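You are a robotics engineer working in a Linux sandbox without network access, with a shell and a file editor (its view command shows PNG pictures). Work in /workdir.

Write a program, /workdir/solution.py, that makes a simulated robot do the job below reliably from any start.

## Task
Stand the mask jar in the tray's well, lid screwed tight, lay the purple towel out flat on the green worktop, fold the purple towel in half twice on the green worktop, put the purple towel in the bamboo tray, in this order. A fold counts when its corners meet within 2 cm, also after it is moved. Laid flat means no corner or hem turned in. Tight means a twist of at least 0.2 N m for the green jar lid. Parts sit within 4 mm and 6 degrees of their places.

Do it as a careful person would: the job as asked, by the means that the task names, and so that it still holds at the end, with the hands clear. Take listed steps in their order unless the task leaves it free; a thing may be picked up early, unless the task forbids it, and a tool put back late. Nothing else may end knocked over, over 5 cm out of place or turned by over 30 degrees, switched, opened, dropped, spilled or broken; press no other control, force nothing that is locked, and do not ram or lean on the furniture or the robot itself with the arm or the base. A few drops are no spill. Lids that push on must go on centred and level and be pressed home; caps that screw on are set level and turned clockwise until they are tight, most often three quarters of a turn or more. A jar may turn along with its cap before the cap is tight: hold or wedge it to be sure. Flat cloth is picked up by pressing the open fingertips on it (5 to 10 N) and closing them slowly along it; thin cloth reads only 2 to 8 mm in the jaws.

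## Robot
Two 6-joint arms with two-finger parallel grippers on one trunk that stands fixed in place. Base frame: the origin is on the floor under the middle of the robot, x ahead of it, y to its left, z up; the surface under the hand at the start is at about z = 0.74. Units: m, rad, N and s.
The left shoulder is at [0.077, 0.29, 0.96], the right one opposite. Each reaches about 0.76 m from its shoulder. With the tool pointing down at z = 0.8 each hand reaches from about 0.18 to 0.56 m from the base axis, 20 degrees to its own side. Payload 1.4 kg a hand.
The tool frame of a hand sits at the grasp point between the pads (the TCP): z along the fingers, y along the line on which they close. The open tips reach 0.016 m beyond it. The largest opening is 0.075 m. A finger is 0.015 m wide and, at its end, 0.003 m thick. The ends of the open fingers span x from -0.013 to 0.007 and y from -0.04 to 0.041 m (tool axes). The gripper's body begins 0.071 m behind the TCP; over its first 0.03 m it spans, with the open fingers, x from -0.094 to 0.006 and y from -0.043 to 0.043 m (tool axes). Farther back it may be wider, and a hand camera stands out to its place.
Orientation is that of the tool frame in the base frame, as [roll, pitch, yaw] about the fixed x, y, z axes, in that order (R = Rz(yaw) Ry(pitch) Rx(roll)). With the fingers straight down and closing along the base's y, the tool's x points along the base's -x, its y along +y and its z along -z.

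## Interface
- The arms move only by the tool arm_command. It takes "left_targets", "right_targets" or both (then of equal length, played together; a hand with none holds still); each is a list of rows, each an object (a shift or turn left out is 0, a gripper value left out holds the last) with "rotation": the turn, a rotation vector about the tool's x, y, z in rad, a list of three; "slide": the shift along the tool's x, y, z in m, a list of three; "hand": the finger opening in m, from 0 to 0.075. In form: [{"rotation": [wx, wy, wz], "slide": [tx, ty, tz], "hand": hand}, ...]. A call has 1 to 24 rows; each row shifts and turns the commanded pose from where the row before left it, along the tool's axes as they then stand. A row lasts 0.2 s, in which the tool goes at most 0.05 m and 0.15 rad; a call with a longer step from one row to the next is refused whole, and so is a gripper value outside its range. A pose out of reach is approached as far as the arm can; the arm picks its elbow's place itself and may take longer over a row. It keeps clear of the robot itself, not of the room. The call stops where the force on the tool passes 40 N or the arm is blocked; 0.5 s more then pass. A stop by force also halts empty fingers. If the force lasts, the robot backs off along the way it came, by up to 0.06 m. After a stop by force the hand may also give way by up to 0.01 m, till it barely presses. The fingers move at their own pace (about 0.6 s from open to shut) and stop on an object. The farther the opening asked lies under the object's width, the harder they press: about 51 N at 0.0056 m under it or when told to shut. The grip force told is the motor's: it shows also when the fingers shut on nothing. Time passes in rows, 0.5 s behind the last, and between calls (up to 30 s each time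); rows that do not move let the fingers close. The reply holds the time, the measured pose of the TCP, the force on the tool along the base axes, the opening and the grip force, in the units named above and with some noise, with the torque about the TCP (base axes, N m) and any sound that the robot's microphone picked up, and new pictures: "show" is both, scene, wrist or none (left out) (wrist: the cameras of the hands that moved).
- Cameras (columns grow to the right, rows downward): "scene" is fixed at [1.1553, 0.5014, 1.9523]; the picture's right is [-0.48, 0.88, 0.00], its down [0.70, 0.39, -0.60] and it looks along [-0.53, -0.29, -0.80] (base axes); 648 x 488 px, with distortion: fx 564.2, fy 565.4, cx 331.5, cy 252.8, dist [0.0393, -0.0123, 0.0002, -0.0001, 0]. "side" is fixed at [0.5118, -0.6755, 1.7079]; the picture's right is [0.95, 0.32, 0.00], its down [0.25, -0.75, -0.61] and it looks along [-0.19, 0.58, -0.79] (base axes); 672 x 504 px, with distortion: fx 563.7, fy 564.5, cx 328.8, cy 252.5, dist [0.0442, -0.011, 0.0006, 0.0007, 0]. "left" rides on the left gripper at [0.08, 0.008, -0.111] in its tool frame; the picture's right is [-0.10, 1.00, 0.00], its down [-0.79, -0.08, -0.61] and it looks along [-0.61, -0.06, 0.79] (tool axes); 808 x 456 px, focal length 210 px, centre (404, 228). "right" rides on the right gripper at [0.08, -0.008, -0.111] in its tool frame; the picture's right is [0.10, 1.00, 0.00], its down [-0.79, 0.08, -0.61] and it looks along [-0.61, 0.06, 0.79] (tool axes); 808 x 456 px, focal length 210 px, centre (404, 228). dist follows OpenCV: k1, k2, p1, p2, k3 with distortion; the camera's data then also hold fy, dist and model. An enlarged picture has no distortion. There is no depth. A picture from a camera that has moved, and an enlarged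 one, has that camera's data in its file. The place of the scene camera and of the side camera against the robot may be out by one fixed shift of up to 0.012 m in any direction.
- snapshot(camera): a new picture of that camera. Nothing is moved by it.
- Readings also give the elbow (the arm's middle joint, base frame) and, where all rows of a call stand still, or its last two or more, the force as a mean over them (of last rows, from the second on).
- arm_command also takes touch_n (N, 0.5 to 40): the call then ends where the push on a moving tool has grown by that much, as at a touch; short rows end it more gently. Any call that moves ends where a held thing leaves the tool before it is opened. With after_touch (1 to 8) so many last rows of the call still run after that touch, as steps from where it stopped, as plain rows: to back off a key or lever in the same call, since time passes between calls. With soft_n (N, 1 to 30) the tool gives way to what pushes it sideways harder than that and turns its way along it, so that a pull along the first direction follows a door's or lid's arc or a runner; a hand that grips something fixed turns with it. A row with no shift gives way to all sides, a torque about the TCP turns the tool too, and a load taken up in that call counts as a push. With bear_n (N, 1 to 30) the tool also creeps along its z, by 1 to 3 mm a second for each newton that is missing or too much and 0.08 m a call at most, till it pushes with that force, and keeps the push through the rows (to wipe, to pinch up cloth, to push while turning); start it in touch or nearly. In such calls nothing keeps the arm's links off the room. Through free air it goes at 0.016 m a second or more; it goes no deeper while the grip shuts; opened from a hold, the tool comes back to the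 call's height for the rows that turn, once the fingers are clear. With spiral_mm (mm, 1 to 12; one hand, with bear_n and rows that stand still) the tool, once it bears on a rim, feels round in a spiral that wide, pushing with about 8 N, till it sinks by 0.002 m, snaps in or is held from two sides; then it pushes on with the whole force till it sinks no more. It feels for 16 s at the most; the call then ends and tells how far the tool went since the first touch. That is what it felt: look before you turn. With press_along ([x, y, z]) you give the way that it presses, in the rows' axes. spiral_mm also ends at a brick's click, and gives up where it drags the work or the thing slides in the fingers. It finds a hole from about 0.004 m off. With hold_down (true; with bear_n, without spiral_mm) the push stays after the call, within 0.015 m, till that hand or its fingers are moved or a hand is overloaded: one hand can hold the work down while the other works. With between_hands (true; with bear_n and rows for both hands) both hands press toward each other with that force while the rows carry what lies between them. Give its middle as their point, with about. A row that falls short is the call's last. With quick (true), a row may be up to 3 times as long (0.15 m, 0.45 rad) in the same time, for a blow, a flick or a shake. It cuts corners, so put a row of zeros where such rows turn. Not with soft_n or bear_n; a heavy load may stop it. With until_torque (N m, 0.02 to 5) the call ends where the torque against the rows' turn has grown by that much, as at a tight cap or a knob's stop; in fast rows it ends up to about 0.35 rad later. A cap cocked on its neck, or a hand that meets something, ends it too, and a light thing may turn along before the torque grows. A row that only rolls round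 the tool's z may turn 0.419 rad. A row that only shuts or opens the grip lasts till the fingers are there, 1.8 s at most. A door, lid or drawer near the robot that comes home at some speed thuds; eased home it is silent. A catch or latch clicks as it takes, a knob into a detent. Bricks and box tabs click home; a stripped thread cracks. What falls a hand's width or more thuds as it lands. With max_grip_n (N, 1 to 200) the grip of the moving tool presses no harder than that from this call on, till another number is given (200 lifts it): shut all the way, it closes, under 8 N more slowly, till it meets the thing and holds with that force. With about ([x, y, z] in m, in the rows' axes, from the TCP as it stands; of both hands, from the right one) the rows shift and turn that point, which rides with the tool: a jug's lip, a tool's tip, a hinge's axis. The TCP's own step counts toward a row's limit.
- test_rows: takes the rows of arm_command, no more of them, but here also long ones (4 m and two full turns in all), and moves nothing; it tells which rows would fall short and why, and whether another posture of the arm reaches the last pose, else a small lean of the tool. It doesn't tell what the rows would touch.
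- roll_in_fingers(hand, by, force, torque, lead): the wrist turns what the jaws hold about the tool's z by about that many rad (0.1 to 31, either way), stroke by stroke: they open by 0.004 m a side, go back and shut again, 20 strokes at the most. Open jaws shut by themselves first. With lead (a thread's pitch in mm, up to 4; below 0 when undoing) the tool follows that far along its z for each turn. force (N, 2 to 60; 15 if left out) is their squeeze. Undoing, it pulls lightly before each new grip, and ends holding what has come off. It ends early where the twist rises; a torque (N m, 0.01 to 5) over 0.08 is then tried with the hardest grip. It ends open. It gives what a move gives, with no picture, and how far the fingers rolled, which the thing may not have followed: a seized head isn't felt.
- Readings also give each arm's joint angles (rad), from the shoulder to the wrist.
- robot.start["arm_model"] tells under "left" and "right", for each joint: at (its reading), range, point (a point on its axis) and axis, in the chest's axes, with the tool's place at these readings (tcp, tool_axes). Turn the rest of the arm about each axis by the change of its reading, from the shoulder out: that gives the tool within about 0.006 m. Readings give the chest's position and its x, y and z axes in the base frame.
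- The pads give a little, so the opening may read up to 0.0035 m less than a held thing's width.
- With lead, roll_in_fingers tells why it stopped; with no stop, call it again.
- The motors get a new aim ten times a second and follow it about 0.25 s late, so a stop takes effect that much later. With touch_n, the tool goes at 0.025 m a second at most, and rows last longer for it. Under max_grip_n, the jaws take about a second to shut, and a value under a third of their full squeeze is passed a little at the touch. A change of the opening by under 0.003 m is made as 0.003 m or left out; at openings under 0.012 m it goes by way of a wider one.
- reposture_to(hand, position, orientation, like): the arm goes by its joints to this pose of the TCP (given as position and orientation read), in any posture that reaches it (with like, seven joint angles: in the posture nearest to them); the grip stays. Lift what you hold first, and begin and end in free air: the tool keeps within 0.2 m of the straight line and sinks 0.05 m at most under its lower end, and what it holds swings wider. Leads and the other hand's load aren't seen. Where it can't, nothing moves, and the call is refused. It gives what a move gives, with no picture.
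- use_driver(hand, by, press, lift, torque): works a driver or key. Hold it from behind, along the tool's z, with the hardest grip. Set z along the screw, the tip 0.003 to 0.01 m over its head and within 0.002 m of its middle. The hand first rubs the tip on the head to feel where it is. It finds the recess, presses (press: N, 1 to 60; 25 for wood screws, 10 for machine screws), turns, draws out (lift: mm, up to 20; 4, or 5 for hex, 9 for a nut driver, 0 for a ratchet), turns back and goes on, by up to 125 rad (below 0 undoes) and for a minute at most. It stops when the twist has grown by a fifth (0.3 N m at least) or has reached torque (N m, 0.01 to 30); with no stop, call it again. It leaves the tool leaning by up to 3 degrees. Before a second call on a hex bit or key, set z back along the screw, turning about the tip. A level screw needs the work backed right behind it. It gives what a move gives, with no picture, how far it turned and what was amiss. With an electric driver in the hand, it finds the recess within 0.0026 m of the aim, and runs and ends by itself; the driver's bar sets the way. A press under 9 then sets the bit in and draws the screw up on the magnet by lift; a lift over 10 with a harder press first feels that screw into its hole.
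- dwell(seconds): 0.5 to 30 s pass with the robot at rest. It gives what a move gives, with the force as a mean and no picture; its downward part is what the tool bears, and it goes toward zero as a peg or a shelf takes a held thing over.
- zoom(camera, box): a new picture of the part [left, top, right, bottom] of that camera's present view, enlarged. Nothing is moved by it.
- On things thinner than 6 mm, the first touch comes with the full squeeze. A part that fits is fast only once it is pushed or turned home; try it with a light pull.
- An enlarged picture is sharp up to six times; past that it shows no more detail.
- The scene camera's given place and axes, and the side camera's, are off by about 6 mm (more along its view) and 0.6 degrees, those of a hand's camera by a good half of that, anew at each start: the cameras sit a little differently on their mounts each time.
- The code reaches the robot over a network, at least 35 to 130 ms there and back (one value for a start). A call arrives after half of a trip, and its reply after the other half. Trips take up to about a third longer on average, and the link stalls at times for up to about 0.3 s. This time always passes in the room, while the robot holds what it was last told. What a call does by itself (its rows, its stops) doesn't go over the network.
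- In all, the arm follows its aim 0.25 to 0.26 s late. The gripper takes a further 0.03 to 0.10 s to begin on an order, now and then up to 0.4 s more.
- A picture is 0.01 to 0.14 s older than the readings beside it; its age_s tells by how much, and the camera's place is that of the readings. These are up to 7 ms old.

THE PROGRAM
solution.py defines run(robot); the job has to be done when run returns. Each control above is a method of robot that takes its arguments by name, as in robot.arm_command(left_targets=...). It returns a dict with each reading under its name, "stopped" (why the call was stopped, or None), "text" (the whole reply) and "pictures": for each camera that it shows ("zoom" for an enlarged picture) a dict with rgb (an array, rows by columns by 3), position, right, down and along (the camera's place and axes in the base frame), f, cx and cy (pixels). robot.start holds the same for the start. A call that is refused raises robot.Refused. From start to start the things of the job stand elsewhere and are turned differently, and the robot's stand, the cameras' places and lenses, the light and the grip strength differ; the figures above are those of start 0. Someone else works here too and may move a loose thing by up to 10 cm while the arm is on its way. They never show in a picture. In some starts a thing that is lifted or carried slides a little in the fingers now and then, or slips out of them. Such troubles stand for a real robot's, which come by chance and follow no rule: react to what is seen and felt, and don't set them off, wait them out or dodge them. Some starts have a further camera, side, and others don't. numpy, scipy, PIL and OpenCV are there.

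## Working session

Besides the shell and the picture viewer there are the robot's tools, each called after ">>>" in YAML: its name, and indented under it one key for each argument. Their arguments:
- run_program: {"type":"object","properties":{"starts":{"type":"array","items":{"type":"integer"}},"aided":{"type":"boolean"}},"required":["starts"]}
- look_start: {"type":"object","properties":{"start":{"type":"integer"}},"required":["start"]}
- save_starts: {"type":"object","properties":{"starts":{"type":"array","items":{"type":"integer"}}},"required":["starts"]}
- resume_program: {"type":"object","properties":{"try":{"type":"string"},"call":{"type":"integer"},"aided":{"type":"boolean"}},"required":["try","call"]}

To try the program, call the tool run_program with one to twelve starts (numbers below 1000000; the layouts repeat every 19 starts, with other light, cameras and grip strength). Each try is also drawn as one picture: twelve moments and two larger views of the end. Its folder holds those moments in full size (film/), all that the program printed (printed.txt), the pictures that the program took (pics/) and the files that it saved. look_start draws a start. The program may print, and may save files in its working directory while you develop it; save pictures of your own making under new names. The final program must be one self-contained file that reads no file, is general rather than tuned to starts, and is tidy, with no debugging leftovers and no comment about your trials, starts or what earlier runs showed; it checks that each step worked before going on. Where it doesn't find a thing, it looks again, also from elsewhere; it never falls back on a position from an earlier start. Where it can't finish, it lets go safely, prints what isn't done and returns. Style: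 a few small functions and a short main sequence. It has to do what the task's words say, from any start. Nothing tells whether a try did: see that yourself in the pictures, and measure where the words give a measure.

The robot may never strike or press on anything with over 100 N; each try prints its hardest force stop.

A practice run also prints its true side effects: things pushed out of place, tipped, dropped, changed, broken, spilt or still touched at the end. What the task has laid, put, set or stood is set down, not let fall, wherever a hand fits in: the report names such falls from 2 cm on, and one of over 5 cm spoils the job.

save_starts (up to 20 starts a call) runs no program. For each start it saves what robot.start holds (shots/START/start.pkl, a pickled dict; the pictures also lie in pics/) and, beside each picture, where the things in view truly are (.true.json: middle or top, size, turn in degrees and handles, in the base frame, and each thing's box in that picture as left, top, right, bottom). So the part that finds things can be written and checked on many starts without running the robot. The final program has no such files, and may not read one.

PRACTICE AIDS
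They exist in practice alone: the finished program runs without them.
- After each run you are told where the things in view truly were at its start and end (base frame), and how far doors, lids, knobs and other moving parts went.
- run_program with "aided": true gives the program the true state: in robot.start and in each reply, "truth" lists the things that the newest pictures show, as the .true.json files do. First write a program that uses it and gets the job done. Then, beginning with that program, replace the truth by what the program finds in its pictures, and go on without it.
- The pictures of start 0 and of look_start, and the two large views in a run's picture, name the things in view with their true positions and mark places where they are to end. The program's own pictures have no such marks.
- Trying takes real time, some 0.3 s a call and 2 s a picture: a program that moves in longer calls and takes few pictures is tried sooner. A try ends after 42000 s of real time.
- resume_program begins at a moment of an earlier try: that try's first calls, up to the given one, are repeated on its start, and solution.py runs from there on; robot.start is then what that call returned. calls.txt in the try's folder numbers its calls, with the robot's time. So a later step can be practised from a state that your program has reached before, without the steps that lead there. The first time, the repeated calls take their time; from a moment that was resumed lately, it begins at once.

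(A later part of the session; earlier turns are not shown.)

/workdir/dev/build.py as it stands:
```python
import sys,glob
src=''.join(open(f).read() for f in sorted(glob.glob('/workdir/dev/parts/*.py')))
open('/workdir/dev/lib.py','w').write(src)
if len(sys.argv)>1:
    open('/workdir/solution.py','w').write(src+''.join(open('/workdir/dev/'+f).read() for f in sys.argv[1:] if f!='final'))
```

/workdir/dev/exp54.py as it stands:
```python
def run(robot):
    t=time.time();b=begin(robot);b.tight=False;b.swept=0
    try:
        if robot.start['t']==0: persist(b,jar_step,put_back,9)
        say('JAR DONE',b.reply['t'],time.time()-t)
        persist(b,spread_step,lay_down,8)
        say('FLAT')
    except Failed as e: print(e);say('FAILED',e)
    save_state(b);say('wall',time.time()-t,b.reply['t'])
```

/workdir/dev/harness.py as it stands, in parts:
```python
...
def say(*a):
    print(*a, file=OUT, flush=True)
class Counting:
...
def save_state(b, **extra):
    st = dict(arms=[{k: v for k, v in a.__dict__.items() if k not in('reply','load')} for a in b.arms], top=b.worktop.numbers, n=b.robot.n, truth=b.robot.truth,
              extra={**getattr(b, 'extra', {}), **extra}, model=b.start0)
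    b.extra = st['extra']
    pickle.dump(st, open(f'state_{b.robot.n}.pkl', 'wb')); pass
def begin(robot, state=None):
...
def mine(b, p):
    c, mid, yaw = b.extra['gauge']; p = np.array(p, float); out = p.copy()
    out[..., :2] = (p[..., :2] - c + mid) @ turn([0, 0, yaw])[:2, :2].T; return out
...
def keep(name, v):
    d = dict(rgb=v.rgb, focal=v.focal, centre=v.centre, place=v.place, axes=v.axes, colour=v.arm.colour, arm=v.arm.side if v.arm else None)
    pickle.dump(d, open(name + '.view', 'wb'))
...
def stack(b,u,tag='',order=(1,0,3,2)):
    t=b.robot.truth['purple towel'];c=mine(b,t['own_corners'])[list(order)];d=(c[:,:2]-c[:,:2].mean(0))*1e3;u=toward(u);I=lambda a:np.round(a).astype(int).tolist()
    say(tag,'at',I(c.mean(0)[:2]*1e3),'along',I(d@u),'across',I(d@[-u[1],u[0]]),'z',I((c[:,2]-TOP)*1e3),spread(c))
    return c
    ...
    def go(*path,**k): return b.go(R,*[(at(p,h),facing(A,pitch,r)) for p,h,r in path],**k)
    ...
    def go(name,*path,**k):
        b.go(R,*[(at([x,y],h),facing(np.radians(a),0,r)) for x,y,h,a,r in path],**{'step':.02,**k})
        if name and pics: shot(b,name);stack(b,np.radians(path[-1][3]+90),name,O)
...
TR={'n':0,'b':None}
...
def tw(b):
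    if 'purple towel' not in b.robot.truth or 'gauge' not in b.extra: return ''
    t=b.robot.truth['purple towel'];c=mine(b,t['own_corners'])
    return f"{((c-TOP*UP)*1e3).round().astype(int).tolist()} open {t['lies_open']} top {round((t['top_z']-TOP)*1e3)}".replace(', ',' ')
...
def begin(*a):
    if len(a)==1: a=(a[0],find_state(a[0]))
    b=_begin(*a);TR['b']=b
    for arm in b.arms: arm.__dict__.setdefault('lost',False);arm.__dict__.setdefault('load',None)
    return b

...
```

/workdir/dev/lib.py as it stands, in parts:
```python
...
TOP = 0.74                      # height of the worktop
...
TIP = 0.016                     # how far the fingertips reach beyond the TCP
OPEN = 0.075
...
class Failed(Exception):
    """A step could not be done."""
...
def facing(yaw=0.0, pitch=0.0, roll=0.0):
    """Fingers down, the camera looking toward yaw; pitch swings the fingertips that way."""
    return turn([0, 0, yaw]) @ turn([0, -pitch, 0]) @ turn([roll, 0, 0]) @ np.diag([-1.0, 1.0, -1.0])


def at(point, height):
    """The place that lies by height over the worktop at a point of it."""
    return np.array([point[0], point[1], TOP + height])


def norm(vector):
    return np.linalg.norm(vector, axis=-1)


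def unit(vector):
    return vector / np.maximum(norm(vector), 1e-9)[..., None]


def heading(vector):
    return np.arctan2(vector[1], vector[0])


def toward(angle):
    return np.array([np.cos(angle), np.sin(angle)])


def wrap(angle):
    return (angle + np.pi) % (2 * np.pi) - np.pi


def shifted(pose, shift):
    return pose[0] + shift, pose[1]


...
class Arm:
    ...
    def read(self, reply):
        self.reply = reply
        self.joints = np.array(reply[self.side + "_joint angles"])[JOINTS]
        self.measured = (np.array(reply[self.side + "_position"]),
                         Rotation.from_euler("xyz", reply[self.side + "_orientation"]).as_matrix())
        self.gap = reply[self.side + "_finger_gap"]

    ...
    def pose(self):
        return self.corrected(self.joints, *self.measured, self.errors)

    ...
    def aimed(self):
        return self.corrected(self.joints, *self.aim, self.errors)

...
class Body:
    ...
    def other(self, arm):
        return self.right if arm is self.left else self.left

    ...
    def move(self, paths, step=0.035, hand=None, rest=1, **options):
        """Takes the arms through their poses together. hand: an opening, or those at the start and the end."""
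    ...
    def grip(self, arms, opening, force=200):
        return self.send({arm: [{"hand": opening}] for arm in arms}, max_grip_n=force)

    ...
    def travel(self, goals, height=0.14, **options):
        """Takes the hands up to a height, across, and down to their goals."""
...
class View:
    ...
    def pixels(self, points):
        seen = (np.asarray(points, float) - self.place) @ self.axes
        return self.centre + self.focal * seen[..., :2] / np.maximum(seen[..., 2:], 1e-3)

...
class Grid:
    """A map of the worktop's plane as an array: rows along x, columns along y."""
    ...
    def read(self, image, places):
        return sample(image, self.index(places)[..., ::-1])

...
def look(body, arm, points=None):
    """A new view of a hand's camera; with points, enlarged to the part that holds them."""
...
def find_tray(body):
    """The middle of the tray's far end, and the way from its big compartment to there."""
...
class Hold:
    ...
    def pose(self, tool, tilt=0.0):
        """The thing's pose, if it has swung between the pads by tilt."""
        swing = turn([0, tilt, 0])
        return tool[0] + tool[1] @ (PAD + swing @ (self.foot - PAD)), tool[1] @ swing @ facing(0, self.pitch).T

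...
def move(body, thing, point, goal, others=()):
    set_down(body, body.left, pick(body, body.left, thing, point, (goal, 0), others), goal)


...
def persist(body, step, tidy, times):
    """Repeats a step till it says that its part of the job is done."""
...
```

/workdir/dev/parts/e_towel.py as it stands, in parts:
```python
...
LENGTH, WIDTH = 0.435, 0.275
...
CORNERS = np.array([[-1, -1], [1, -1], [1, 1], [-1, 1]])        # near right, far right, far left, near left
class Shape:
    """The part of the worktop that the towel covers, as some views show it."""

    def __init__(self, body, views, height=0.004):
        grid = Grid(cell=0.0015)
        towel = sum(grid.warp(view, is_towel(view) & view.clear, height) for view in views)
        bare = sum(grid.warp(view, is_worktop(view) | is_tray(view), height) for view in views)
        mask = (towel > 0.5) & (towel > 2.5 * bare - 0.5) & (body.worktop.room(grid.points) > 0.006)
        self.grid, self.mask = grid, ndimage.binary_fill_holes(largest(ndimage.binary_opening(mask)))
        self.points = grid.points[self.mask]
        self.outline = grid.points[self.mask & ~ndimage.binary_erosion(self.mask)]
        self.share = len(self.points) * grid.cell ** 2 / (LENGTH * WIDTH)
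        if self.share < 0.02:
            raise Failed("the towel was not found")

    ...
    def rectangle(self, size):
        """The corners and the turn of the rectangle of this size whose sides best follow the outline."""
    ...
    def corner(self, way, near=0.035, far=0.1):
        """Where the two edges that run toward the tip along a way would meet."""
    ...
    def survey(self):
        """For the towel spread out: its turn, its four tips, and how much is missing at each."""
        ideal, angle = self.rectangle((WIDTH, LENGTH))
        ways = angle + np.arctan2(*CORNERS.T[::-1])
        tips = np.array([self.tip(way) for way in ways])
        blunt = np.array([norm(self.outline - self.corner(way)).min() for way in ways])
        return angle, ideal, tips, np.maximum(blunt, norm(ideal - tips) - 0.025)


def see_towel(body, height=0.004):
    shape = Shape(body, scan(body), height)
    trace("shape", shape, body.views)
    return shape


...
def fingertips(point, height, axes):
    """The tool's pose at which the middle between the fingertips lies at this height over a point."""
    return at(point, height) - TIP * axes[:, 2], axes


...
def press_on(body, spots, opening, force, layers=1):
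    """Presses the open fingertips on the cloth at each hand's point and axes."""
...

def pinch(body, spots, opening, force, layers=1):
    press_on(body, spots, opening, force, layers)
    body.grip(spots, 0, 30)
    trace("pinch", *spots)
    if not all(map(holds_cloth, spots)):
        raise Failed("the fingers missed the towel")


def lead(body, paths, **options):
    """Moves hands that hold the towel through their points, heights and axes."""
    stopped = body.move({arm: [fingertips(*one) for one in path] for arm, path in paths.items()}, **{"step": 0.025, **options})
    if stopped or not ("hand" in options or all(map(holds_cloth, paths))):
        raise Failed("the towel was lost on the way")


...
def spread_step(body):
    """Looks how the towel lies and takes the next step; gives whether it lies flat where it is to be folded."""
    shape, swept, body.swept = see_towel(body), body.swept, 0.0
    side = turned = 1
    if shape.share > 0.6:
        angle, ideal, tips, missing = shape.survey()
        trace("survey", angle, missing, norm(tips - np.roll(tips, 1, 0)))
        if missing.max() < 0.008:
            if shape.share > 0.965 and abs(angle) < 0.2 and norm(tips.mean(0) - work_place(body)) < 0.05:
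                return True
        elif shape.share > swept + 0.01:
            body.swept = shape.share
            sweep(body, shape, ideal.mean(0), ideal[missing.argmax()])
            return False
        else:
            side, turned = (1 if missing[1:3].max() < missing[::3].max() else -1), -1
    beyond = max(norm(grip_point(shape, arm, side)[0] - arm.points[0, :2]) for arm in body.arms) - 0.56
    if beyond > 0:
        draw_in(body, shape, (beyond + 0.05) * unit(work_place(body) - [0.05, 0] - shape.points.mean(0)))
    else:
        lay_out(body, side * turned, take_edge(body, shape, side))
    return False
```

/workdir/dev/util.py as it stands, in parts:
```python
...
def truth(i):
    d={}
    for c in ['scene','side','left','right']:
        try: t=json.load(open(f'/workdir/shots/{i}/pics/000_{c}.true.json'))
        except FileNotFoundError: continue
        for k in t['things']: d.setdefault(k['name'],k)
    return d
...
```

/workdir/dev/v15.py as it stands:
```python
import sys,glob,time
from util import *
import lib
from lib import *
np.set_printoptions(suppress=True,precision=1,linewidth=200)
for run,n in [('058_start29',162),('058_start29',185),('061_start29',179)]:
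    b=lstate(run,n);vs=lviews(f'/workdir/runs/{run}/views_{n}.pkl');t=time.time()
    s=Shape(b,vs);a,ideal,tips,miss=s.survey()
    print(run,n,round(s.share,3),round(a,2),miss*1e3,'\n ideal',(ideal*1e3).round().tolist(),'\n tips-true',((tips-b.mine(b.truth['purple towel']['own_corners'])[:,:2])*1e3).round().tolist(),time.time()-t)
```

```bash
cd /workdir/dev; python3 - <<'E'
p='parts/e_towel.py';s=open(p).read()
s=s.replace("blunt = np.array([norm(self.outline - self.corner(way)).min() for way in ways])","blunt = np.array([(self.corner(way) - tip) @ toward(way) for way, tip in zip(ways, tips)])")
s=s.replace("missing.max() < 0.008","missing.max() < 0.011")
open(p,'w').write(s)
E
python3 build.py harness.py exp54.py; python3 v15.py
```

```text
058_start29 162 0.819 -0.03 [ 3.7  3.5 30.  88.8] 
 ideal [[290.0, -193.0], [565.0, -202.0], [580.0, 233.0], [305.0, 242.0]] 
 tips-true [[-1.0, -1.0], [-2.0, 0.0], [0.0, -2.0], [-78.0, 91.0]] 0.6990325450897217
058_start29 185 0.789 -0.17 [ 5.9  4.6 30.  90.8] 
 ideal [[216.0, -116.0], [487.0, -164.0], [562.0, 265.0], [291.0, 312.0]] 
 tips-true [[20.0, -5.0], [-2.0, -0.0], [-7.0, 2.0], [-55.0, 104.0]] 0.7986476421356201
061_start29 179 0.967 0.0 [ 2.7  6.2 -0.3  8. ] 
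 ideal [[302.0, -186.0], [577.0, -186.0], [577.0, 248.0], [302.0, 248.0]] 
 tips-true [[-2.0, -0.0], [-2.0, -1.0], [-1.0, -2.0], [-3.0, -1.0]] 0.656836748123169
```

>>> run_program:
  starts: [31,46,47,49,51,53]
  aided: true

```text
start 31: the program crashed; ended at 259 s after 207 calls; force stops 0; side effects: none; picture: runs/062_start31/film.png
truly, at the start (base frame, m): mask jar middle [0.484, 0.354, 0.764], turned 58.0 degrees; green jar lid middle [0.19, 0.397, 0.747], turned -4.0 degrees; purple towel middle [0.372, 0.141, 0.764], its own corners [[0.296, 0.06, 0.743], [0.467, 0.053, 0.743], [0.499, 0.21, 0.747], [0.288, 0.091, 0.762]], 26% lying open; green worktop top [0.435, 0.038, 0.74], turned -90.0 degrees; tray top [0.301, -0.298, 0.745], turned -90.0 degrees; compact lid middle [0.305, 0.62, 0.814], turned to -0.0 degrees (shut 0.0, open 115.0); blush compact middle [0.305, 0.62, 0.805], turned -90.0 degrees; tester wipe middle [0.404, 0.567, 0.804], its own corners [[0.373, 0.6, 0.803], [0.375, 0.54, 0.803], [0.435, 0.534, 0.803], [0.433, 0.594, 0.803]], 100% lying open; stray mascara middle [0.395, 0.68, 0.86], turned 0.0 degrees; tester brush middle [0.338, 0.737, 0.808], turned 86.0 degrees; bamboo tray middle [0.337, -0.298, 0.753], turned -90.0 degrees; tester brush middle [0.338, 0.777, 0.808], turned 86.0 degrees; glass cloth middle [0.538, 0.638, 0.803], its own corners [[0.459, 0.71, 0.804], [0.467, 0.562, 0.803], [0.614, 0.567, 0.803], [0.606, 0.715, 0.803]], 100% lying open
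truly, at the end (base frame, m): mask jar middle [0.469, -0.298, 0.769], turned -75.0 degrees; green jar lid middle [0.469, -0.298, 0.791], turned -39.0 degrees; purple towel middle [0.372, 0.141, 0.764], its own corners [[0.296, 0.06, 0.743], [0.467, 0.053, 0.743], [0.499, 0.21, 0.747], [0.288, 0.091, 0.762]], 26% lying open; green worktop top [0.435, 0.038, 0.74], turned -90.0 degrees; tray top [0.301, -0.298, 0.745], turned -90.0 degrees; tester wipe middle [0.404, 0.567, 0.804], its own corners [[0.373, 0.6, 0.803], [0.375, 0.54, 0.803], [0.435, 0.534, 0.803], [0.433, 0.594, 0.803]], 100% lying open; bamboo tray middle [0.337, -0.298, 0.753], turned -90.0 degrees; compact lid middle [0.305, 0.62, 0.814], turned to -0.0 degrees (shut 0.0, open 115.0); blush compact middle [0.305, 0.62, 0.805], turned -90.0 degrees; pink scent flask middle [0.275, -0.583, 0.774], turned -85.0 degrees; atomiser pump middle [0.425, -0.603, 0.782], turned -90.0 degrees; stray mascara middle [0.395, 0.68, 0.86], turned 0.0 degrees; purple scent flask middle [0.291, -0.653, 0.774], turned -87.0 degrees; atomiser pump middle [0.425, -0.653, 0.782], turned -90.0 degrees; pump holder middle [0.425, -0.653, 0.769], turned -90.0 degrees; tester brush middle [0.338, 0.737, 0.808], turned 86.0 degrees
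truly, parts that move: compact lid turns from 0 (shut) to 115 (open) degrees: -0 at the start, -0 to -0 on the way, -0 at the end
Trying again: the lid isn't where it was seen
Traceback (most recent call last):
  File "solution.py", line 1588, in run
    persist(b,spread_step,lay_down,8)
    ~~~~~~~^^^^^^^^^^^^^^^^^^^^^^^^^^
  File "solution.py", line 1081, in persist
    if step(body):
       ~~~~^^^^^^
  File "solution.py", line 1316, in spread_step
    shape, swept, body.swept = see_towel(body), body.swept, 0.0
                               ~~~~~~~~~^^^^^^
  File "solution.py", line 1165, in see_towel
    trace("shape", shape, body.views)
    ~~~~~^^^^^^^^^^^^^^^^^^^^^^^^^^^^
  File "solution.py", line 1537, in trace
    mosaic(b,a[0],a[1],f'o{b.robot.n}');keep_all(f'views_{b.robot.n}',a[1]);save_state(b);say(b.robot.n,'shape %.2f'%(a[0].area/LENGTH/WIDTH),tw(b),*a[2:]);return
                                                                                                                      ^^^^^^^^^
AttributeError: 'Shape' object has no attribute 'area'

start 46: the program crashed; ended at 209 s after 132 calls; force stops 0; side effects: none; picture: runs/062_start46/film.png
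truly, at the start (base frame, m): mask jar middle [0.354, 0.429, 0.764], turned 153.0 degrees; green jar lid middle [0.437, 0.304, 0.747], turned 157.0 degrees; purple towel middle [0.411, 0.114, 0.766], its own corners [[0.325, 0.094, 0.743], [0.444, -0.008, 0.743], [0.517, 0.142, 0.748], [0.324, 0.095, 0.792]], 24% lying open; green worktop top [0.485, 0.038, 0.74], turned -90.0 degrees; tray top [0.351, -0.298, 0.745], turned -90.0 degrees; compact lid middle [0.355, 0.62, 0.814], turned to -0.0 degrees (shut 0.0, open 115.0); blush compact middle [0.355, 0.62, 0.805], turned -90.0 degrees; tester wipe middle [0.454, 0.567, 0.804], its own corners [[0.423, 0.6, 0.803], [0.425, 0.54, 0.803], [0.485, 0.534, 0.803], [0.483, 0.594, 0.803]], 100% lying open; stray mascara middle [0.445, 0.68, 0.86], turned 0.0 degrees; tester brush middle [0.388, 0.737, 0.808], turned 86.0 degrees; bamboo tray middle [0.387, -0.298, 0.753], turned -90.0 degrees; tester brush middle [0.388, 0.777, 0.808], turned 86.0 degrees; glass cloth middle [0.588, 0.638, 0.803], its own corners [[0.509, 0.71, 0.804], [0.517, 0.562, 0.803], [0.664, 0.567, 0.803], [0.656, 0.715, 0.803]], 100% lying open
truly, at the end (base frame, m): mask jar middle [0.519, -0.298, 0.769], turned 17.0 degrees; green jar lid middle [0.519, -0.298, 0.791], turned 162.0 degrees; purple towel middle [0.411, 0.114, 0.766], its own corners [[0.325, 0.094, 0.743], [0.444, -0.008, 0.743], [0.517, 0.142, 0.748], [0.324, 0.095, 0.792]], 24% lying open; green worktop top [0.485, 0.038, 0.74], turned -90.0 degrees; tray top [0.35, -0.298, 0.745], turned -90.0 degrees; compact lid middle [0.355, 0.62, 0.814], turned to -0.0 degrees (shut 0.0, open 115.0); pink scent flask middle [0.325, -0.583, 0.774], turned -85.0 degrees; blush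 compact middle [0.355, 0.62, 0.805], turned -90.0 degrees; bamboo tray middle [0.387, -0.298, 0.753], turned -90.0 degrees; tester wipe middle [0.454, 0.567, 0.804], its own corners [[0.423, 0.6, 0.803], [0.425, 0.54, 0.803], [0.485, 0.534, 0.803], [0.483, 0.594, 0.803]], 100% lying open; purple scent flask middle [0.341, -0.653, 0.774], turned -87.0 degrees; atomiser pump middle [0.475, -0.603, 0.782], turned -90.0 degrees; stray mascara middle [0.445, 0.68, 0.86], turned 0.0 degrees; atomiser pump middle [0.475, -0.653, 0.782], turned -90.0 degrees; pump holder middle [0.475, -0.653, 0.769], turned -90.0 degrees; teal scent flask middle [0.333, -0.722, 0.774], turned -97.0 degrees
truly, parts that move: compact lid turns from 0 (shut) to 115 (open) degrees: -0 at the start, -0 to -0 on the way, -0 at the end
Traceback (most recent call last):
  File "solution.py", line 1588, in run
    persist(b,spread_step,lay_down,8)
    ~~~~~~~^^^^^^^^^^^^^^^^^^^^^^^^^^
  File "solution.py", line 1081, in persist
    if step(body):
       ~~~~^^^^^^
  File "solution.py", line 1316, in spread_step
    shape, swept, body.swept = see_towel(body), body.swept, 0.0
                               ~~~~~~~~~^^^^^^
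  File "solution.py", line 1165, in see_towel
    trace("shape", shape, body.views)
    ~~~~~^^^^^^^^^^^^^^^^^^^^^^^^^^^^
  File "solution.py", line 1537, in trace
    mosaic(b,a[0],a[1],f'o{b.robot.n}');keep_all(f'views_{b.robot.n}',a[1]);save_state(b);say(b.robot.n,'shape %.2f'%(a[0].area/LENGTH/WIDTH),tw(b),*a[2:]);return
                                                                                                                      ^^^^^^^^^
AttributeError: 'Shape' object has no attribute 'area'

start 47: the program crashed; ended at 206 s after 129 calls; force stops 0; side effects: none; picture: runs/062_start47/film.png
truly, at the start (base frame, m): mask jar middle [0.371, 0.307, 0.764], turned 146.0 degrees; green jar lid middle [0.294, 0.088, 0.747], turned -149.0 degrees; purple towel middle [0.428, 0.023, 0.763], its own corners [[0.337, -0.041, 0.743], [0.503, -0.078, 0.743], [0.504, 0.11, 0.756], [0.35, -0.041, 0.781]], 26% lying open; green worktop top [0.485, -0.062, 0.74], turned -90.0 degrees; tray top [0.351, -0.397, 0.745], turned -90.0 degrees; bamboo tray middle [0.387, -0.397, 0.753], turned -90.0 degrees
truly, at the end (base frame, m): mask jar middle [0.52, -0.398, 0.769], turned 45.0 degrees; green jar lid middle [0.52, -0.398, 0.79], turned -107.0 degrees; purple towel middle [0.428, 0.024, 0.763], its own corners [[0.337, -0.041, 0.743], [0.503, -0.078, 0.743], [0.504, 0.11, 0.756], [0.35, -0.041, 0.781]], 26% lying open; green worktop top [0.485, -0.062, 0.74], turned -90.0 degrees; tray top [0.35, -0.398, 0.745], turned -90.0 degrees; compact lid middle [0.355, 0.52, 0.814], turned to -0.0 degrees (shut 0.0, open 115.0); blush compact middle [0.355, 0.52, 0.805], turned -90.0 degrees; tester wipe middle [0.454, 0.467, 0.804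], its own corners [[0.423, 0.5, 0.803], [0.425, 0.44, 0.803], [0.485, 0.434, 0.803], [0.483, 0.494, 0.803]], 100% lying open; stray mascara middle [0.445, 0.58, 0.86], turned 0.0 degrees; bamboo tray middle [0.387, -0.398, 0.753], turned -90.0 degrees; tester brush middle [0.388, 0.637, 0.808], turned 86.0 degrees; tester brush middle [0.388, 0.677, 0.808], turned 86.0 degrees; pink scent flask middle [0.325, -0.683, 0.774], turned -85.0 degrees; glass cloth middle [0.588, 0.538, 0.803], its own corners [[0.509, 0.61, 0.804], [0.517, 0.462, 0.803], [0.664, 0.467, 0.803], [0.656, 0.615, 0.803]], 100% lying open; atomiser pump middle [0.475, -0.703, 0.782], turned -90.0 degrees; purple scent flask middle [0.341, -0.753, 0.774], turned -87.0 degrees
truly, parts that move: compact lid turns from 0 (shut) to 115 (open) degrees: -0 at the start, -0 to -0 on the way, -0 at the end
Traceback (most recent call last):
  File "solution.py", line 1588, in run
    persist(b,spread_step,lay_down,8)
    ~~~~~~~^^^^^^^^^^^^^^^^^^^^^^^^^^
  File "solution.py", line 1081, in persist
    if step(body):
       ~~~~^^^^^^
  File "solution.py", line 1316, in spread_step
    shape, swept, body.swept = see_towel(body), body.swept, 0.0
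                               ~~~~~~~~~^^^^^^
  File "solution.py", line 1165, in see_towel
    trace("shape", shape, body.views)
    ~~~~~^^^^^^^^^^^^^^^^^^^^^^^^^^^^
  File "solution.py", line 1537, in trace
    mosaic(b,a[0],a[1],f'o{b.robot.n}');keep_all(f'views_{b.robot.n}',a[1]);save_state(b);say(b.robot.n,'shape %.2f'%(a[0].area/LENGTH/WIDTH),tw(b),*a[2:]);return
                                                                                                                      ^^^^^^^^^
AttributeError: 'Shape' object has no attribute 'area'

start 49: the program crashed; ended at 258 s after 161 calls; force stops 0; side effects: none; picture: runs/062_start49/film.png
truly, at the start (base frame, m): mask jar middle [0.498, 0.17, 0.764], turned 72.0 degrees; green jar lid middle [0.252, 0.165, 0.747], turned -137.0 degrees; purple towel middle [0.394, 0.081, 0.764], its own corners [[0.312, 0.024, 0.743], [0.472, -0.017, 0.743], [0.531, 0.095, 0.743], [0.301, 0.04, 0.759]], 26% lying open; green worktop top [0.435, -0.062, 0.74], turned -90.0 degrees; tray top [0.301, -0.397, 0.745], turned -90.0 degrees; compact lid middle [0.305, 0.52, 0.814], turned to -0.0 degrees (shut 0.0, open 115.0); blush compact middle [0.305, 0.52, 0.805], turned -90.0 degrees; tester wipe middle [0.404, 0.467, 0.804], its own corners [[0.373, 0.5, 0.803], [0.375, 0.44, 0.803], [0.435, 0.434, 0.803], [0.433, 0.494, 0.803]], 100% lying open; stray mascara middle [0.395, 0.58, 0.86], turned 0.0 degrees; tester brush middle [0.338, 0.637, 0.808], turned 86.0 degrees; tester brush middle [0.338, 0.677, 0.808], turned 86.0 degrees; bamboo tray middle [0.337, -0.397, 0.753], turned -90.0 degrees; glass cloth middle [0.538, 0.538, 0.803], its own corners [[0.459, 0.61, 0.804], [0.467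, 0.462, 0.803], [0.614, 0.467, 0.803], [0.606, 0.615, 0.803]], 100% lying open
truly, at the end (base frame, m): mask jar middle [0.468, -0.398, 0.769], turned -78.0 degrees; green jar lid middle [0.468, -0.398, 0.79], turned -154.0 degrees; purple towel middle [0.394, 0.081, 0.764], its own corners [[0.312, 0.024, 0.743], [0.472, -0.017, 0.743], [0.531, 0.095, 0.743], [0.301, 0.04, 0.759]], 26% lying open; green worktop top [0.435, -0.062, 0.74], turned -90.0 degrees; tray top [0.3, -0.398, 0.745], turned -90.0 degrees; compact lid middle [0.305, 0.52, 0.814], turned to -0.0 degrees (shut 0.0, open 115.0); blush compact middle [0.305, 0.52, 0.805], turned -90.0 degrees; tester wipe middle [0.404, 0.467, 0.804], its own corners [[0.373, 0.5, 0.803], [0.375, 0.44, 0.803], [0.435, 0.434, 0.803], [0.433, 0.494, 0.803]], 100% lying open; stray mascara middle [0.395, 0.58, 0.86], turned 0.0 degrees; bamboo tray middle [0.336, -0.398, 0.753], turned -90.0 degrees; tester brush middle [0.338, 0.637, 0.808], turned 86.0 degrees; tester brush middle [0.338, 0.677, 0.808], turned 86.0 degrees; glass cloth middle [0.538, 0.538, 0.803], its own corners [[0.459, 0.61, 0.804], [0.467, 0.462, 0.803], [0.614, 0.467, 0.803], [0.606, 0.615, 0.803]], 100% lying open; pink scent flask middle [0.275, -0.683, 0.774], turned -85.0 degrees; atomiser pump middle [0.425, -0.703, 0.782], turned -90.0 degrees; purple scent flask middle [0.291, -0.753, 0.774], turned -87.0 degrees
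truly, parts that move: compact lid turns from 0 (shut) to 115 (open) degrees: -0 at the start, -0 to -0 on the way, -0 at the end
Traceback (most recent call last):
  File "solution.py", line 1588, in run
    persist(b,spread_step,lay_down,8)
    ~~~~~~~^^^^^^^^^^^^^^^^^^^^^^^^^^
  File "solution.py", line 1081, in persist
    if step(body):
       ~~~~^^^^^^
  File "solution.py", line 1316, in spread_step
    shape, swept, body.swept = see_towel(body), body.swept, 0.0
                               ~~~~~~~~~^^^^^^
  File "solution.py", line 1165, in see_towel
    trace("shape", shape, body.views)
    ~~~~~^^^^^^^^^^^^^^^^^^^^^^^^^^^^
  File "solution.py", line 1537, in trace
    mosaic(b,a[0],a[1],f'o{b.robot.n}');keep_all(f'views_{b.robot.n}',a[1]);save_state(b);say(b.robot.n,'shape %.2f'%(a[0].area/LENGTH/WIDTH),tw(b),*a[2:]);return
                                                                                                                      ^^^^^^^^^
AttributeError: 'Shape' object has no attribute 'area'

start 51: the program crashed; ended at 222 s after 145 calls; force stops 0; side effects: none; picture: runs/062_start51/film.png
truly, at the start (base frame, m): mask jar middle [0.328, 0.376, 0.764], turned -78.0 degrees; green jar lid middle [0.495, 0.354, 0.747], turned 57.0 degrees; purple towel middle [0.368, 0.01, 0.766], its own corners [[0.296, -0.061, 0.743], [0.461, -0.083, 0.743], [0.45, 0.109, 0.743], [0.284, -0.035, 0.769]], 26% lying open; green worktop top [0.435, -0.012, 0.74], turned -90.0 degrees; tray top [0.301, -0.348, 0.745], turned -90.0 degrees; compact lid middle [0.305, 0.57, 0.814], turned to -0.0 degrees (shut 0.0, open 115.0); blush compact middle [0.305, 0.57, 0.805], turned -90.0 degrees; tester wipe middle [0.404, 0.517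, 0.804], its own corners [[0.373, 0.55, 0.803], [0.375, 0.49, 0.803], [0.435, 0.484, 0.803], [0.433, 0.544, 0.803]], 100% lying open; stray mascara middle [0.395, 0.63, 0.86], turned 0.0 degrees; tester brush middle [0.338, 0.687, 0.808], turned 86.0 degrees; tester brush middle [0.338, 0.727, 0.808], turned 86.0 degrees; glass cloth middle [0.538, 0.588, 0.803], its own corners [[0.459, 0.66, 0.804], [0.467, 0.512, 0.803], [0.614, 0.517, 0.803], [0.606, 0.665, 0.803]], 100% lying open; bamboo tray middle [0.337, -0.348, 0.753], turned -90.0 degrees
truly, at the end (base frame, m): mask jar middle [0.47, -0.348, 0.769], turned -160.0 degrees; green jar lid middle [0.47, -0.348, 0.791], turned 89.0 degrees; purple towel middle [0.368, 0.01, 0.766], its own corners [[0.296, -0.061, 0.743], [0.461, -0.083, 0.743], [0.45, 0.109, 0.743], [0.284, -0.035, 0.769]], 26% lying open; green worktop top [0.435, -0.012, 0.74], turned -90.0 degrees; tray top [0.301, -0.348, 0.745], turned -90.0 degrees; compact lid middle [0.305, 0.57, 0.814], turned to -0.0 degrees (shut 0.0, open 115.0); blush compact middle [0.305, 0.57, 0.805], turned -90.0 degrees; tester wipe middle [0.404, 0.517, 0.804], its own corners [[0.373, 0.55, 0.803], [0.375, 0.49, 0.803], [0.435, 0.484, 0.803], [0.433, 0.544, 0.803]], 100% lying open; bamboo tray middle [0.337, -0.348, 0.753], turned -90.0 degrees; stray mascara middle [0.395, 0.63, 0.86], turned 0.0 degrees; pink scent flask middle [0.275, -0.633, 0.774], turned -85.0 degrees; tester brush middle [0.338, 0.687, 0.808], turned 86.0 degrees; atomiser pump middle [0.425, -0.653, 0.782], turned -90.0 degrees; glass cloth middle [0.538, 0.588, 0.803], its own corners [[0.459, 0.66, 0.804], [0.467, 0.512, 0.803], [0.614, 0.517, 0.803], [0.606, 0.665, 0.803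]], 100% lying open; purple scent flask middle [0.291, -0.703, 0.774], turned -87.0 degrees; tester brush middle [0.338, 0.727, 0.808], turned 86.0 degrees
truly, parts that move: compact lid turns from 0 (shut) to 115 (open) degrees: -0 at the start, -0 to -0 on the way, -0 at the end
Traceback (most recent call last):
  File "solution.py", line 1588, in run
    persist(b,spread_step,lay_down,8)
    ~~~~~~~^^^^^^^^^^^^^^^^^^^^^^^^^^
  File "solution.py", line 1081, in persist
    if step(body):
       ~~~~^^^^^^
  File "solution.py", line 1316, in spread_step
    shape, swept, body.swept = see_towel(body), body.swept, 0.0
                               ~~~~~~~~~^^^^^^
  File "solution.py", line 1165, in see_towel
    trace("shape", shape, body.views)
    ~~~~~^^^^^^^^^^^^^^^^^^^^^^^^^^^^
  File "solution.py", line 1537, in trace
    mosaic(b,a[0],a[1],f'o{b.robot.n}');keep_all(f'views_{b.robot.n}',a[1]);save_state(b);say(b.robot.n,'shape %.2f'%(a[0].area/LENGTH/WIDTH),tw(b),*a[2:]);return
                                                                                                                      ^^^^^^^^^
AttributeError: 'Shape' object has no attribute 'area'

start 53: the program crashed; ended at 237 s after 146 calls; force stops 0; side effects: none; picture: runs/062_start53/film.png
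truly, at the start (base frame, m): mask jar middle [0.674, 0.35, 0.764], turned -63.0 degrees; green jar lid middle [0.506, 0.318, 0.747], turned 99.0 degrees; purple towel middle [0.498, 0.033, 0.764], its own corners [[0.412, 0.013, 0.743], [0.532, -0.09, 0.743], [0.633, 0.034, 0.759], [0.398, 0.012, 0.777]], 27% lying open; tray top [0.401, -0.298, 0.745], turned -90.0 degrees; compact lid middle [0.405, 0.62, 0.814], turned to -0.0 degrees (shut 0.0, open 115.0); blush compact middle [0.405, 0.62, 0.805], turned -90.0 degrees; tester wipe middle [0.504, 0.567, 0.804], its own corners [[0.473, 0.6, 0.803], [0.475, 0.54, 0.803], [0.535, 0.534, 0.803], [0.533, 0.594, 0.803]], 100% lying open; stray mascara middle [0.495, 0.68, 0.86], turned 0.0 degrees; tester brush middle [0.438, 0.737, 0.808], turned 86.0 degrees; bamboo tray middle [0.437, -0.298, 0.753], turned -90.0 degrees; tester brush middle [0.438, 0.777, 0.808], turned 86.0 degrees
truly, at the end (base frame, m): mask jar middle [0.57, -0.297, 0.769], turned 134.0 degrees; green jar lid middle [0.57, -0.297, 0.791], turned 104.0 degrees; purple towel middle [0.498, 0.033, 0.764], its own corners [[0.412, 0.013, 0.743], [0.532, -0.09, 0.743], [0.633, 0.034, 0.759], [0.398, 0.012, 0.777]], 27% lying open; tray top [0.401, -0.298, 0.745], turned -90.0 degrees; pink scent flask middle [0.375, -0.583, 0.774], turned -85.0 degrees; compact lid middle [0.405, 0.62, 0.814], turned to -0.0 degrees (shut 0.0, open 115.0); blush compact middle [0.405, 0.62, 0.805], turned -90.0 degrees; bamboo tray middle [0.437, -0.298, 0.753], turned -90.0 degrees; tester wipe middle [0.504, 0.567, 0.804], its own corners [[0.473, 0.6, 0.803], [0.475, 0.54, 0.803], [0.535, 0.534, 0.803], [0.533, 0.594, 0.803]], 100% lying open; purple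 scent flask middle [0.391, -0.653, 0.774], turned -87.0 degrees; stray mascara middle [0.495, 0.68, 0.86], turned 0.0 degrees; atomiser pump middle [0.525, -0.603, 0.782], turned -90.0 degrees; atomiser pump middle [0.525, -0.653, 0.782], turned -90.0 degrees; teal scent flask middle [0.383, -0.722, 0.774], turned -97.0 degrees; pump holder middle [0.525, -0.653, 0.769], turned -90.0 degrees; tester brush middle [0.438, 0.737, 0.808], turned 86.0 degrees
truly, parts that move: compact lid turns from 0 (shut) to 115 (open) degrees: -0 at the start, -0 to -0 on the way, -0 at the end
Traceback (most recent call last):
  File "solution.py", line 1588, in run
    persist(b,spread_step,lay_down,8)
    ~~~~~~~^^^^^^^^^^^^^^^^^^^^^^^^^^
  File "solution.py", line 1081, in persist
    if step(body):
       ~~~~^^^^^^
  File "solution.py", line 1316, in spread_step
    shape, swept, body.swept = see_towel(body), body.swept, 0.0
                               ~~~~~~~~~^^^^^^
  File "solution.py", line 1165, in see_towel
    trace("shape", shape, body.views)
    ~~~~~^^^^^^^^^^^^^^^^^^^^^^^^^^^^
  File "solution.py", line 1537, in trace
    mosaic(b,a[0],a[1],f'o{b.robot.n}');keep_all(f'views_{b.robot.n}',a[1]);save_state(b);say(b.robot.n,'shape %.2f'%(a[0].area/LENGTH/WIDTH),tw(b),*a[2:]);return
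                                                                                                                      ^^^^^^^^^
AttributeError: 'Shape' object has no attribute 'area'
```

```bash
cd /workdir/dev; sed -i "s|%(a\[0\].area/LENGTH/WIDTH)|%a[0].share|; s|'shape %.2f'|'shape %.3f'|" harness.py; cat >> harness.py <<'E'
_trace=trace
def trace(*a):
    try: _trace(*a)
    except Exception as e: say('TRACE ERROR',a[0],repr(e))
E
python3 build.py harness.py exp54.py; for r in ../runs/062*; do echo $r $(grep 'JAR DONE' $r/dev.txt) $(ls $r | grep state_ | sort -t_ -k2 -n | tail -2); done
```

```text
../runs/062_start31 JAR DONE 250.9 353.8256025314331 state_204.pkl state_207.pkl
../runs/062_start46 JAR DONE 200.7 295.7666120529175 state_129.pkl state_132.pkl
../runs/062_start47 JAR DONE 197.9 284.94949173927307 state_126.pkl state_129.pkl
../runs/062_start49 JAR DONE 250.2 337.62321853637695 state_158.pkl state_161.pkl
../runs/062_start51 JAR DONE 214.3 308.49072194099426 state_142.pkl state_145.pkl
../runs/062_start53 JAR DONE 228.6 331.08978819847107 state_143.pkl state_146.pkl
```

>>> resume_program:
  try: "062_start46"
  call: 132
  aided: true

```text
start 46: the program ran to its end; ended at 346 s after 55 calls; force stops 0; side effects: none; picture: runs/063_start46/film.png
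truly, at the start (base frame, m): mask jar middle [0.354, 0.429, 0.764], turned 153.0 degrees; green jar lid middle [0.437, 0.304, 0.747], turned 157.0 degrees; purple towel middle [0.411, 0.114, 0.766], its own corners [[0.325, 0.094, 0.743], [0.444, -0.008, 0.743], [0.517, 0.142, 0.748], [0.324, 0.095, 0.792]], 24% lying open; green worktop top [0.485, 0.038, 0.74], turned -90.0 degrees; tray top [0.351, -0.298, 0.745], turned -90.0 degrees; compact lid middle [0.355, 0.62, 0.814], turned to -0.0 degrees (shut 0.0, open 115.0); blush compact middle [0.355, 0.62, 0.805], turned -90.0 degrees; tester wipe middle [0.454, 0.567, 0.804], its own corners [[0.423, 0.6, 0.803], [0.425, 0.54, 0.803], [0.485, 0.534, 0.803], [0.483, 0.594, 0.803]], 100% lying open; stray mascara middle [0.445, 0.68, 0.86], turned 0.0 degrees; tester brush middle [0.388, 0.737, 0.808], turned 86.0 degrees; bamboo tray middle [0.387, -0.298, 0.753], turned -90.0 degrees; tester brush middle [0.388, 0.777, 0.808], turned 86.0 degrees; glass cloth middle [0.588, 0.638, 0.803], its own corners [[0.509, 0.71, 0.804], [0.517, 0.562, 0.803], [0.664, 0.567, 0.803], [0.656, 0.715, 0.803]], 100% lying open
truly, at the end (base frame, m): mask jar middle [0.519, -0.298, 0.769], turned 17.0 degrees; green jar lid middle [0.519, -0.298, 0.791], turned 162.0 degrees; purple towel middle [0.419, 0.081, 0.743], its own corners [[0.302, -0.146, 0.743], [0.572, -0.118, 0.745], [0.543, 0.311, 0.746], [0.271, 0.284, 0.749]], 100% lying open; green worktop top [0.485, 0.038, 0.74], turned -90.0 degrees; tray top [0.35, -0.298, 0.745], turned -90.0 degrees; pink scent flask middle [0.325, -0.583, 0.774], turned -85.0 degrees; compact lid middle [0.355, 0.62, 0.814], turned to -0.0 degrees (shut 0.0, open 115.0);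 bamboo tray middle [0.387, -0.298, 0.753], turned -90.0 degrees; blush compact middle [0.355, 0.62, 0.805], turned -90.0 degrees; tester wipe middle [0.454, 0.567, 0.804], its own corners [[0.423, 0.6, 0.803], [0.425, 0.54, 0.803], [0.485, 0.534, 0.803], [0.483, 0.594, 0.803]], 100% lying open; purple scent flask middle [0.341, -0.653, 0.774], turned -87.0 degrees; atomiser pump middle [0.475, -0.603, 0.782], turned -90.0 degrees; stray mascara middle [0.445, 0.68, 0.86], turned 0.0 degrees; atomiser pump middle [0.475, -0.653, 0.782], turned -90.0 degrees; pump holder middle [0.475, -0.653, 0.769], turned -90.0 degrees; teal scent flask middle [0.333, -0.722, 0.774], turned -97.0 degrees
truly, parts that move: compact lid turns from 0 (shut) to 115 (open) degrees: -0 at the start, -0 to -0 on the way, -0 at the end
```

```bash
cd /workdir/dev; cat ../runs/063*/dev.txt
```

```text
from /workdir/runs/062_start46/state_132.pkl
JAR DONE 208.7 0.15826010704040527
135 shape 0.240 [[331 89 3] [449 -14 3] [524 135 8] [330 90 52]] open 0.24 top 85
135 grip [515.9  96.8] -0.25
138 pinch l [525 99 19] [0.23 -0.04 -0.25] Fz 9.9 gap 9.0
142 shape 0.519 [[331 89 3] [481 6 3] [458 360 10] [409 186 26]] open 0.39 top 87
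142 grip [440.2  53.4] -0.37
145 pinch r [445 62 19] [0.32 -0.08 -0.38] Fz 9.8 gap 4.3
152 stretch 0.34 0.02105 0.0085 0.004
159 shape 0.801 [[313 -140 3] [587 -165 3] [581 258 5] [422 80 9]] open 0.79 top 37
159 survey -0.10 [  3.    8.2  30.  101.4] [302.7 272.6 418.8 259.1]
164 swept [ 515.  -132.5] [468.5  58. ] [358.3 279.1] l [362 278 20] [0.05 -0.1 -1.11] Fz -1.2 gap 40.0
168 shape 0.952 [[333 -129 3] [597 -149 3] [583 274 6] [313 292 7]] open 0.93 top 10
168 survey 0.03491 [5.5 9.6 1.2 7.8] [419.8 263.  419.4 272. ]
168 grip [566.7 241.3] 0.007203
171 pinch l [573 242 20] [0.24 -0.01 0.01] Fz 7.9 gap 4.5
171 grip [ 580.8 -111.9] -0.05725
174 pinch r [596 -107 20] [0.49 -0.0 -0.08] Fz 7.5 gap 3.7
180 stretch 0.38 0.01986 0.0045 0.0037
187 shape 1.014 [[305 -150 3] [576 -125 5] [552 304 6] [279 280 9]] open 1.0 top 9
187 survey 0.06981 [5.3 4.4 1.7 1.1] [430.2 270.9 426.3 274.2]
FLAT
wall 410.31619095802307 346.3
```

```bash
cd /workdir/dev; python3 - <<'E'
p='parts/e_towel.py';s=open(p).read()
s=s.replace("""    def __init__(self, body, views, height=0.004):
        grid = Grid(cell=0.0015)
""","""    def __init__(self, body, views, height=0.004, grid=Grid(cell=0.0015)):
""")
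open(p,'w').write(s)
E
cat > parts/f_fold.py <<'E'


# ---------------------------------------------------------------- folding the towel

def find_corner(body, arm, point, way, height):
    """Just where the corner is that points along a way and is expected near a point."""
    view = look(body, arm, [at(point + 0.08 * corner, height) for corner in CORNERS])
    tip = Shape(body, [view], height, Grid(point - 0.075, point + 0.075, 0.0006)).tip(way)
    trace("corner", view, tip, height)
    if abs(tip - point).max() > 0.06:
        raise Failed("the towel isn't where it was seen")
    return tip


def ease(body, goals):
    """Brings the fingertips to their points, heights and axes, making up for how far the soft arms have stayed off."""
    poses = {arm: fingertips(*goal) for arm, goal in goals.items()}
    poses = {arm: [(place + arm.aimed[0] - arm.pose[0], axes)] for arm, (place, axes) in poses.items()}
    if body.move(poses, step=0.015, rest=2) or not all(map(holds_cloth, goals)):
        raise Failed("the towel was lost on the way")


def tips_place(arm):
    place, axes = arm.pose
    return (place + TIP * axes[:, 2])[:2]


def first_fold(body, shape):
    """Takes both near corners, each with one finger on the worktop beside it, and turns them over onto the far ones."""
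    angle, _, tips, _ = shape.survey()
    ahead, left = toward(angle), toward(angle + np.pi / 2)
    near, far = dict(zip(body.arms, tips[[3, 0]])), dict(zip(body.arms, tips[[2, 1]]))
    axes = {arm: facing(angle - arm.sign * np.pi / 2, 0, arm.sign * 0.06) for arm in body.arms}
    inset = {arm: 0.006 * ahead - arm.sign * 0.022 * left for arm in body.arms}
    body.travel({arm: fingertips(near[arm] + inset[arm], 0.06, axes[arm]) for arm in body.arms}, 0.1, hand=0.055, rest=2)
    near = {arm: find_corner(body, arm, near[arm], angle + arm.sign * 2.36, 0.004) for arm in body.arms}
    press_on(body, {arm: (near[arm] + inset[arm], axes[arm]) for arm in body.arms}, 0.055, 8)
    inset = {arm: tips_place(arm) - near[arm] for arm in body.arms}
    trace("inset", *inset.values())
    shut_on(body, body.arms)
    axes = {arm: facing(-arm.sign * np.pi / 2) for arm in body.arms}
    edge, y = max(0.46, body.worktop.near + 0.2), tips[:, 1].mean()
    half = norm(tips_place(body.left) - tips_place(body.right)) / 2 + 0.004
    lead(body, {arm: [(tips_place(arm), 0.025, axes[arm]), ([edge - 0.2, y + arm.sign * half], 0.095, axes[arm])] for arm in body.arms}, rest=2)
    far = {arm: find_corner(body, arm, np.array([edge, y + arm.sign * LENGTH / 2]), arm.sign * 0.785, 0.004) for arm in body.arms}
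    trace("far", tw(body))
    middle, across = np.mean(list(far.values()), axis=0), unit(far[body.left] - far[body.right])
    ahead = across[::-1] * [1, -1]
    goals = {arm: middle + (0.009 + arm.sign * half + sum(inset.values()) @ left / 2) * across - (inset[arm] @ toward(angle) + 0.034) * ahead
             for arm in body.arms}
    axes = {arm: facing(heading(-arm.sign * across)) for arm in body.arms}
    lead(body, {arm: [(goals[arm] - by * ahead, height, axes[arm]) for by, height in ((0.1, 0.089), (0.05, 0.074), (0.015, 0.044))]
                for arm in body.arms}, step=0.02, rest=2)
    ease(body, {arm: (goals[arm], 0.029, axes[arm]) for arm in body.arms})
    trace("landed", *(tips_place(arm) - goals[arm] for arm in body.arms), tw(body))
    body.grip(body.arms, OPEN)
    trace("pairs", "open")
    body.move({arm: [shifted(arm.aimed, [*(0.04 * ahead), 0]), shifted(arm.aimed, [*(0.04 * ahead), 0.06])] for arm in body.arms}, step=0.015)
    trace("pairs", "FOLD1")


def second_fold(body, shape):
    """The right hand takes the strip's right end, draws the strip toward itself and turns that end over onto the other."""
    arm, angle = body.right, shape.rectangle((WIDTH / 2, LENGTH))[1]
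    ahead, left = toward(angle), toward(angle + np.pi / 2)
    corner, inset = shape.tip(angle - 0.785), 0.011 * left - 0.03 * ahead
    axes = facing(angle, 0.15, 0.1)
    body.travel({arm: fingertips(corner + inset, 0.07, axes)}, 0.1, hand=OPEN, rest=2)
    corner = find_corner(body, arm, corner, angle - 0.785, 0.006)
    press_on(body, {arm: (corner + inset, axes)}, OPEN, 11, layers=2)
    inset = (tips_place(arm) - corner) @ np.c_[ahead, left]
    trace("inset", inset)
    shut_on(body, [arm])
    if arm.gap < 0.006:
        raise Failed("the fingers caught one layer only")
    end, along = find_tray(body)
    x, rim = tips_place(arm)[0], (end - 0.172 * along)[1] + 0.095
    axes = facing(0, 0.15)
    lead(body, {arm: [(tips_place(arm), 0.025, axes), ([x, rim], 0.115, axes), ([x, rim - 0.05], 0.175, axes),
                      ([x, rim + 0.1], 0.14, axes)]}, rest=2)
    corner = find_corner(body, arm, np.array([x + 0.03, rim + 0.255]), 0.785, 0.009)
    trace("end", tw(body))
    goal = corner + [inset[0], -inset[1] - 0.033]
    lead(body, {arm: [(goal - [0, 0.05], 0.094, axes), (goal - [0, 0.015], 0.055, axes)]}, step=0.02, rest=2)
    ease(body, {arm: (goal, 0.039, axes)})
    trace("landed", tips_place(arm) - goal, tw(body))
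    body.grip([arm], OPEN)
    trace("stack", "open")
    body.go(arm, shifted(arm.aimed, [0, 0.05, 0]), shifted(arm.aimed, [0, 0.04, 0.065]), step=0.015)
    trace("stack", "FOLD2")
E
python3 - <<'E'
p='/workdir/dev/parts/e_towel.py';s=open(p).read()
s=s.replace('''def pinch(body, spots, opening, force, layers=1):
    press_on(body, spots, opening, force, layers)
    body.grip(spots, 0, 30)
    trace("pinch", *spots)
    if not all(map(holds_cloth, spots)):
        raise Failed("the fingers missed the towel")
''','''def shut_on(body, arms):
    body.grip(arms, 0, 30)
    trace("pinch", *arms)
    if not all(map(holds_cloth, arms)):
        raise Failed("the fingers missed the towel")


def pinch(body, spots, opening, force, layers=1):
    press_on(body, spots, opening, force, layers)
    shut_on(body, spots)
''')
s=s.replace("if self.share < 0.02:","if self.share < 0.005:")
open(p,'w').write(s)
E
cat >> harness.py <<'E'
def fresh(b):
    b.robot.snapshot(camera='scene');return mine(b,b.robot.truth['purple towel']['own_corners'])
def pairs(b,tag):
    c=fresh(b);o=np.argsort(c[:,1]);I=lambda a:np.round(a*1e3).astype(int).tolist();out=[]
    top=TR.get('top',[0,3])
    for p in (o[:2],o[2:]):
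        p=sorted(p,key=lambda k:k in top);out+=[I(c[p[1],:2]-c[p[0],:2]),'z',I(c[p,2]-TOP)]
    say(b.robot.n,tag,'top-bottom R/L',*out,'at',I(c[o[0],:2]),I(c[o[3],:2]))
def stack2(b,tag):
    c=fresh(b);t=b.robot.truth['purple towel'];u=heading(c[:,:2].mean(0)-mine(b,t['centre'])[:2])-.57
    u=np.round(u/(np.pi/2)+(.0))*np.pi/2 if abs(wrap(4*u))<1.2 else u
    stack(b,heading(c[:,:2].mean(0)-mine(b,t['centre'])[:2])+.57 if TR.get('free') else np.round((heading(c[:,:2].mean(0)-mine(b,t['centre'])[:2])+.57)/(np.pi/2))*np.pi/2,f'{b.robot.n} {tag}',(2,3,0,1))
_trace2=trace
def trace(tag,*a):
    b=TR['b']
    try:
        if tag=='corner':
            v,tip,h=a;I=v.rgb.copy();p=v.pixels(at(tip,h));cv2.circle(I,(int(p[0]+.5),int(p[1]+.5)),3,(255,255,0),-1);cv2.imwrite(f'c{b.robot.n}.png',I[::-1,::-1,::-1]);keep(f'c{b.robot.n}',v)
            if 'purple towel' in b.robot.truth:
                c=mine(b,b.robot.truth['purple towel']['own_corners'])[:,:2];d=(tip-c)*1e3
                say(b.robot.n,'corner',v.arm.side[0],np.round(tip*1e3),'seen-true',[(k,*np.round(d[k],1).tolist()) for k in range(4) if norm(d[k])<45])
        elif tag=='pairs': pairs(b,a[0])
        elif tag=='stack': stack2(b,a[0])
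        else: _trace2(tag,*a)
    except Exception as e: say('TRACE ERROR',tag,repr(e))
E
cat > exp55.py <<'E'
def run(robot):
    t=time.time();b=begin(robot);b.tight=False;b.swept=0
    try:
        if robot.start['t']==0: persist(b,jar_step,put_back,9)
        persist(b,spread_step,lay_down,8)
        say('FLAT',b.robot.n)
        first_fold(b,Shape(b,b.views))
        second_fold(b,see_towel(b,.008))
        see_towel(b,.015)
    except Failed as e: print(e);say('FAILED',e)
    except Exception:
        import traceback;say(traceback.format_exc())
    save_state(b);say('wall',time.time()-t,b.reply['t'])
E
python3 build.py harness.py exp55.py
```

```text
(no output)
```

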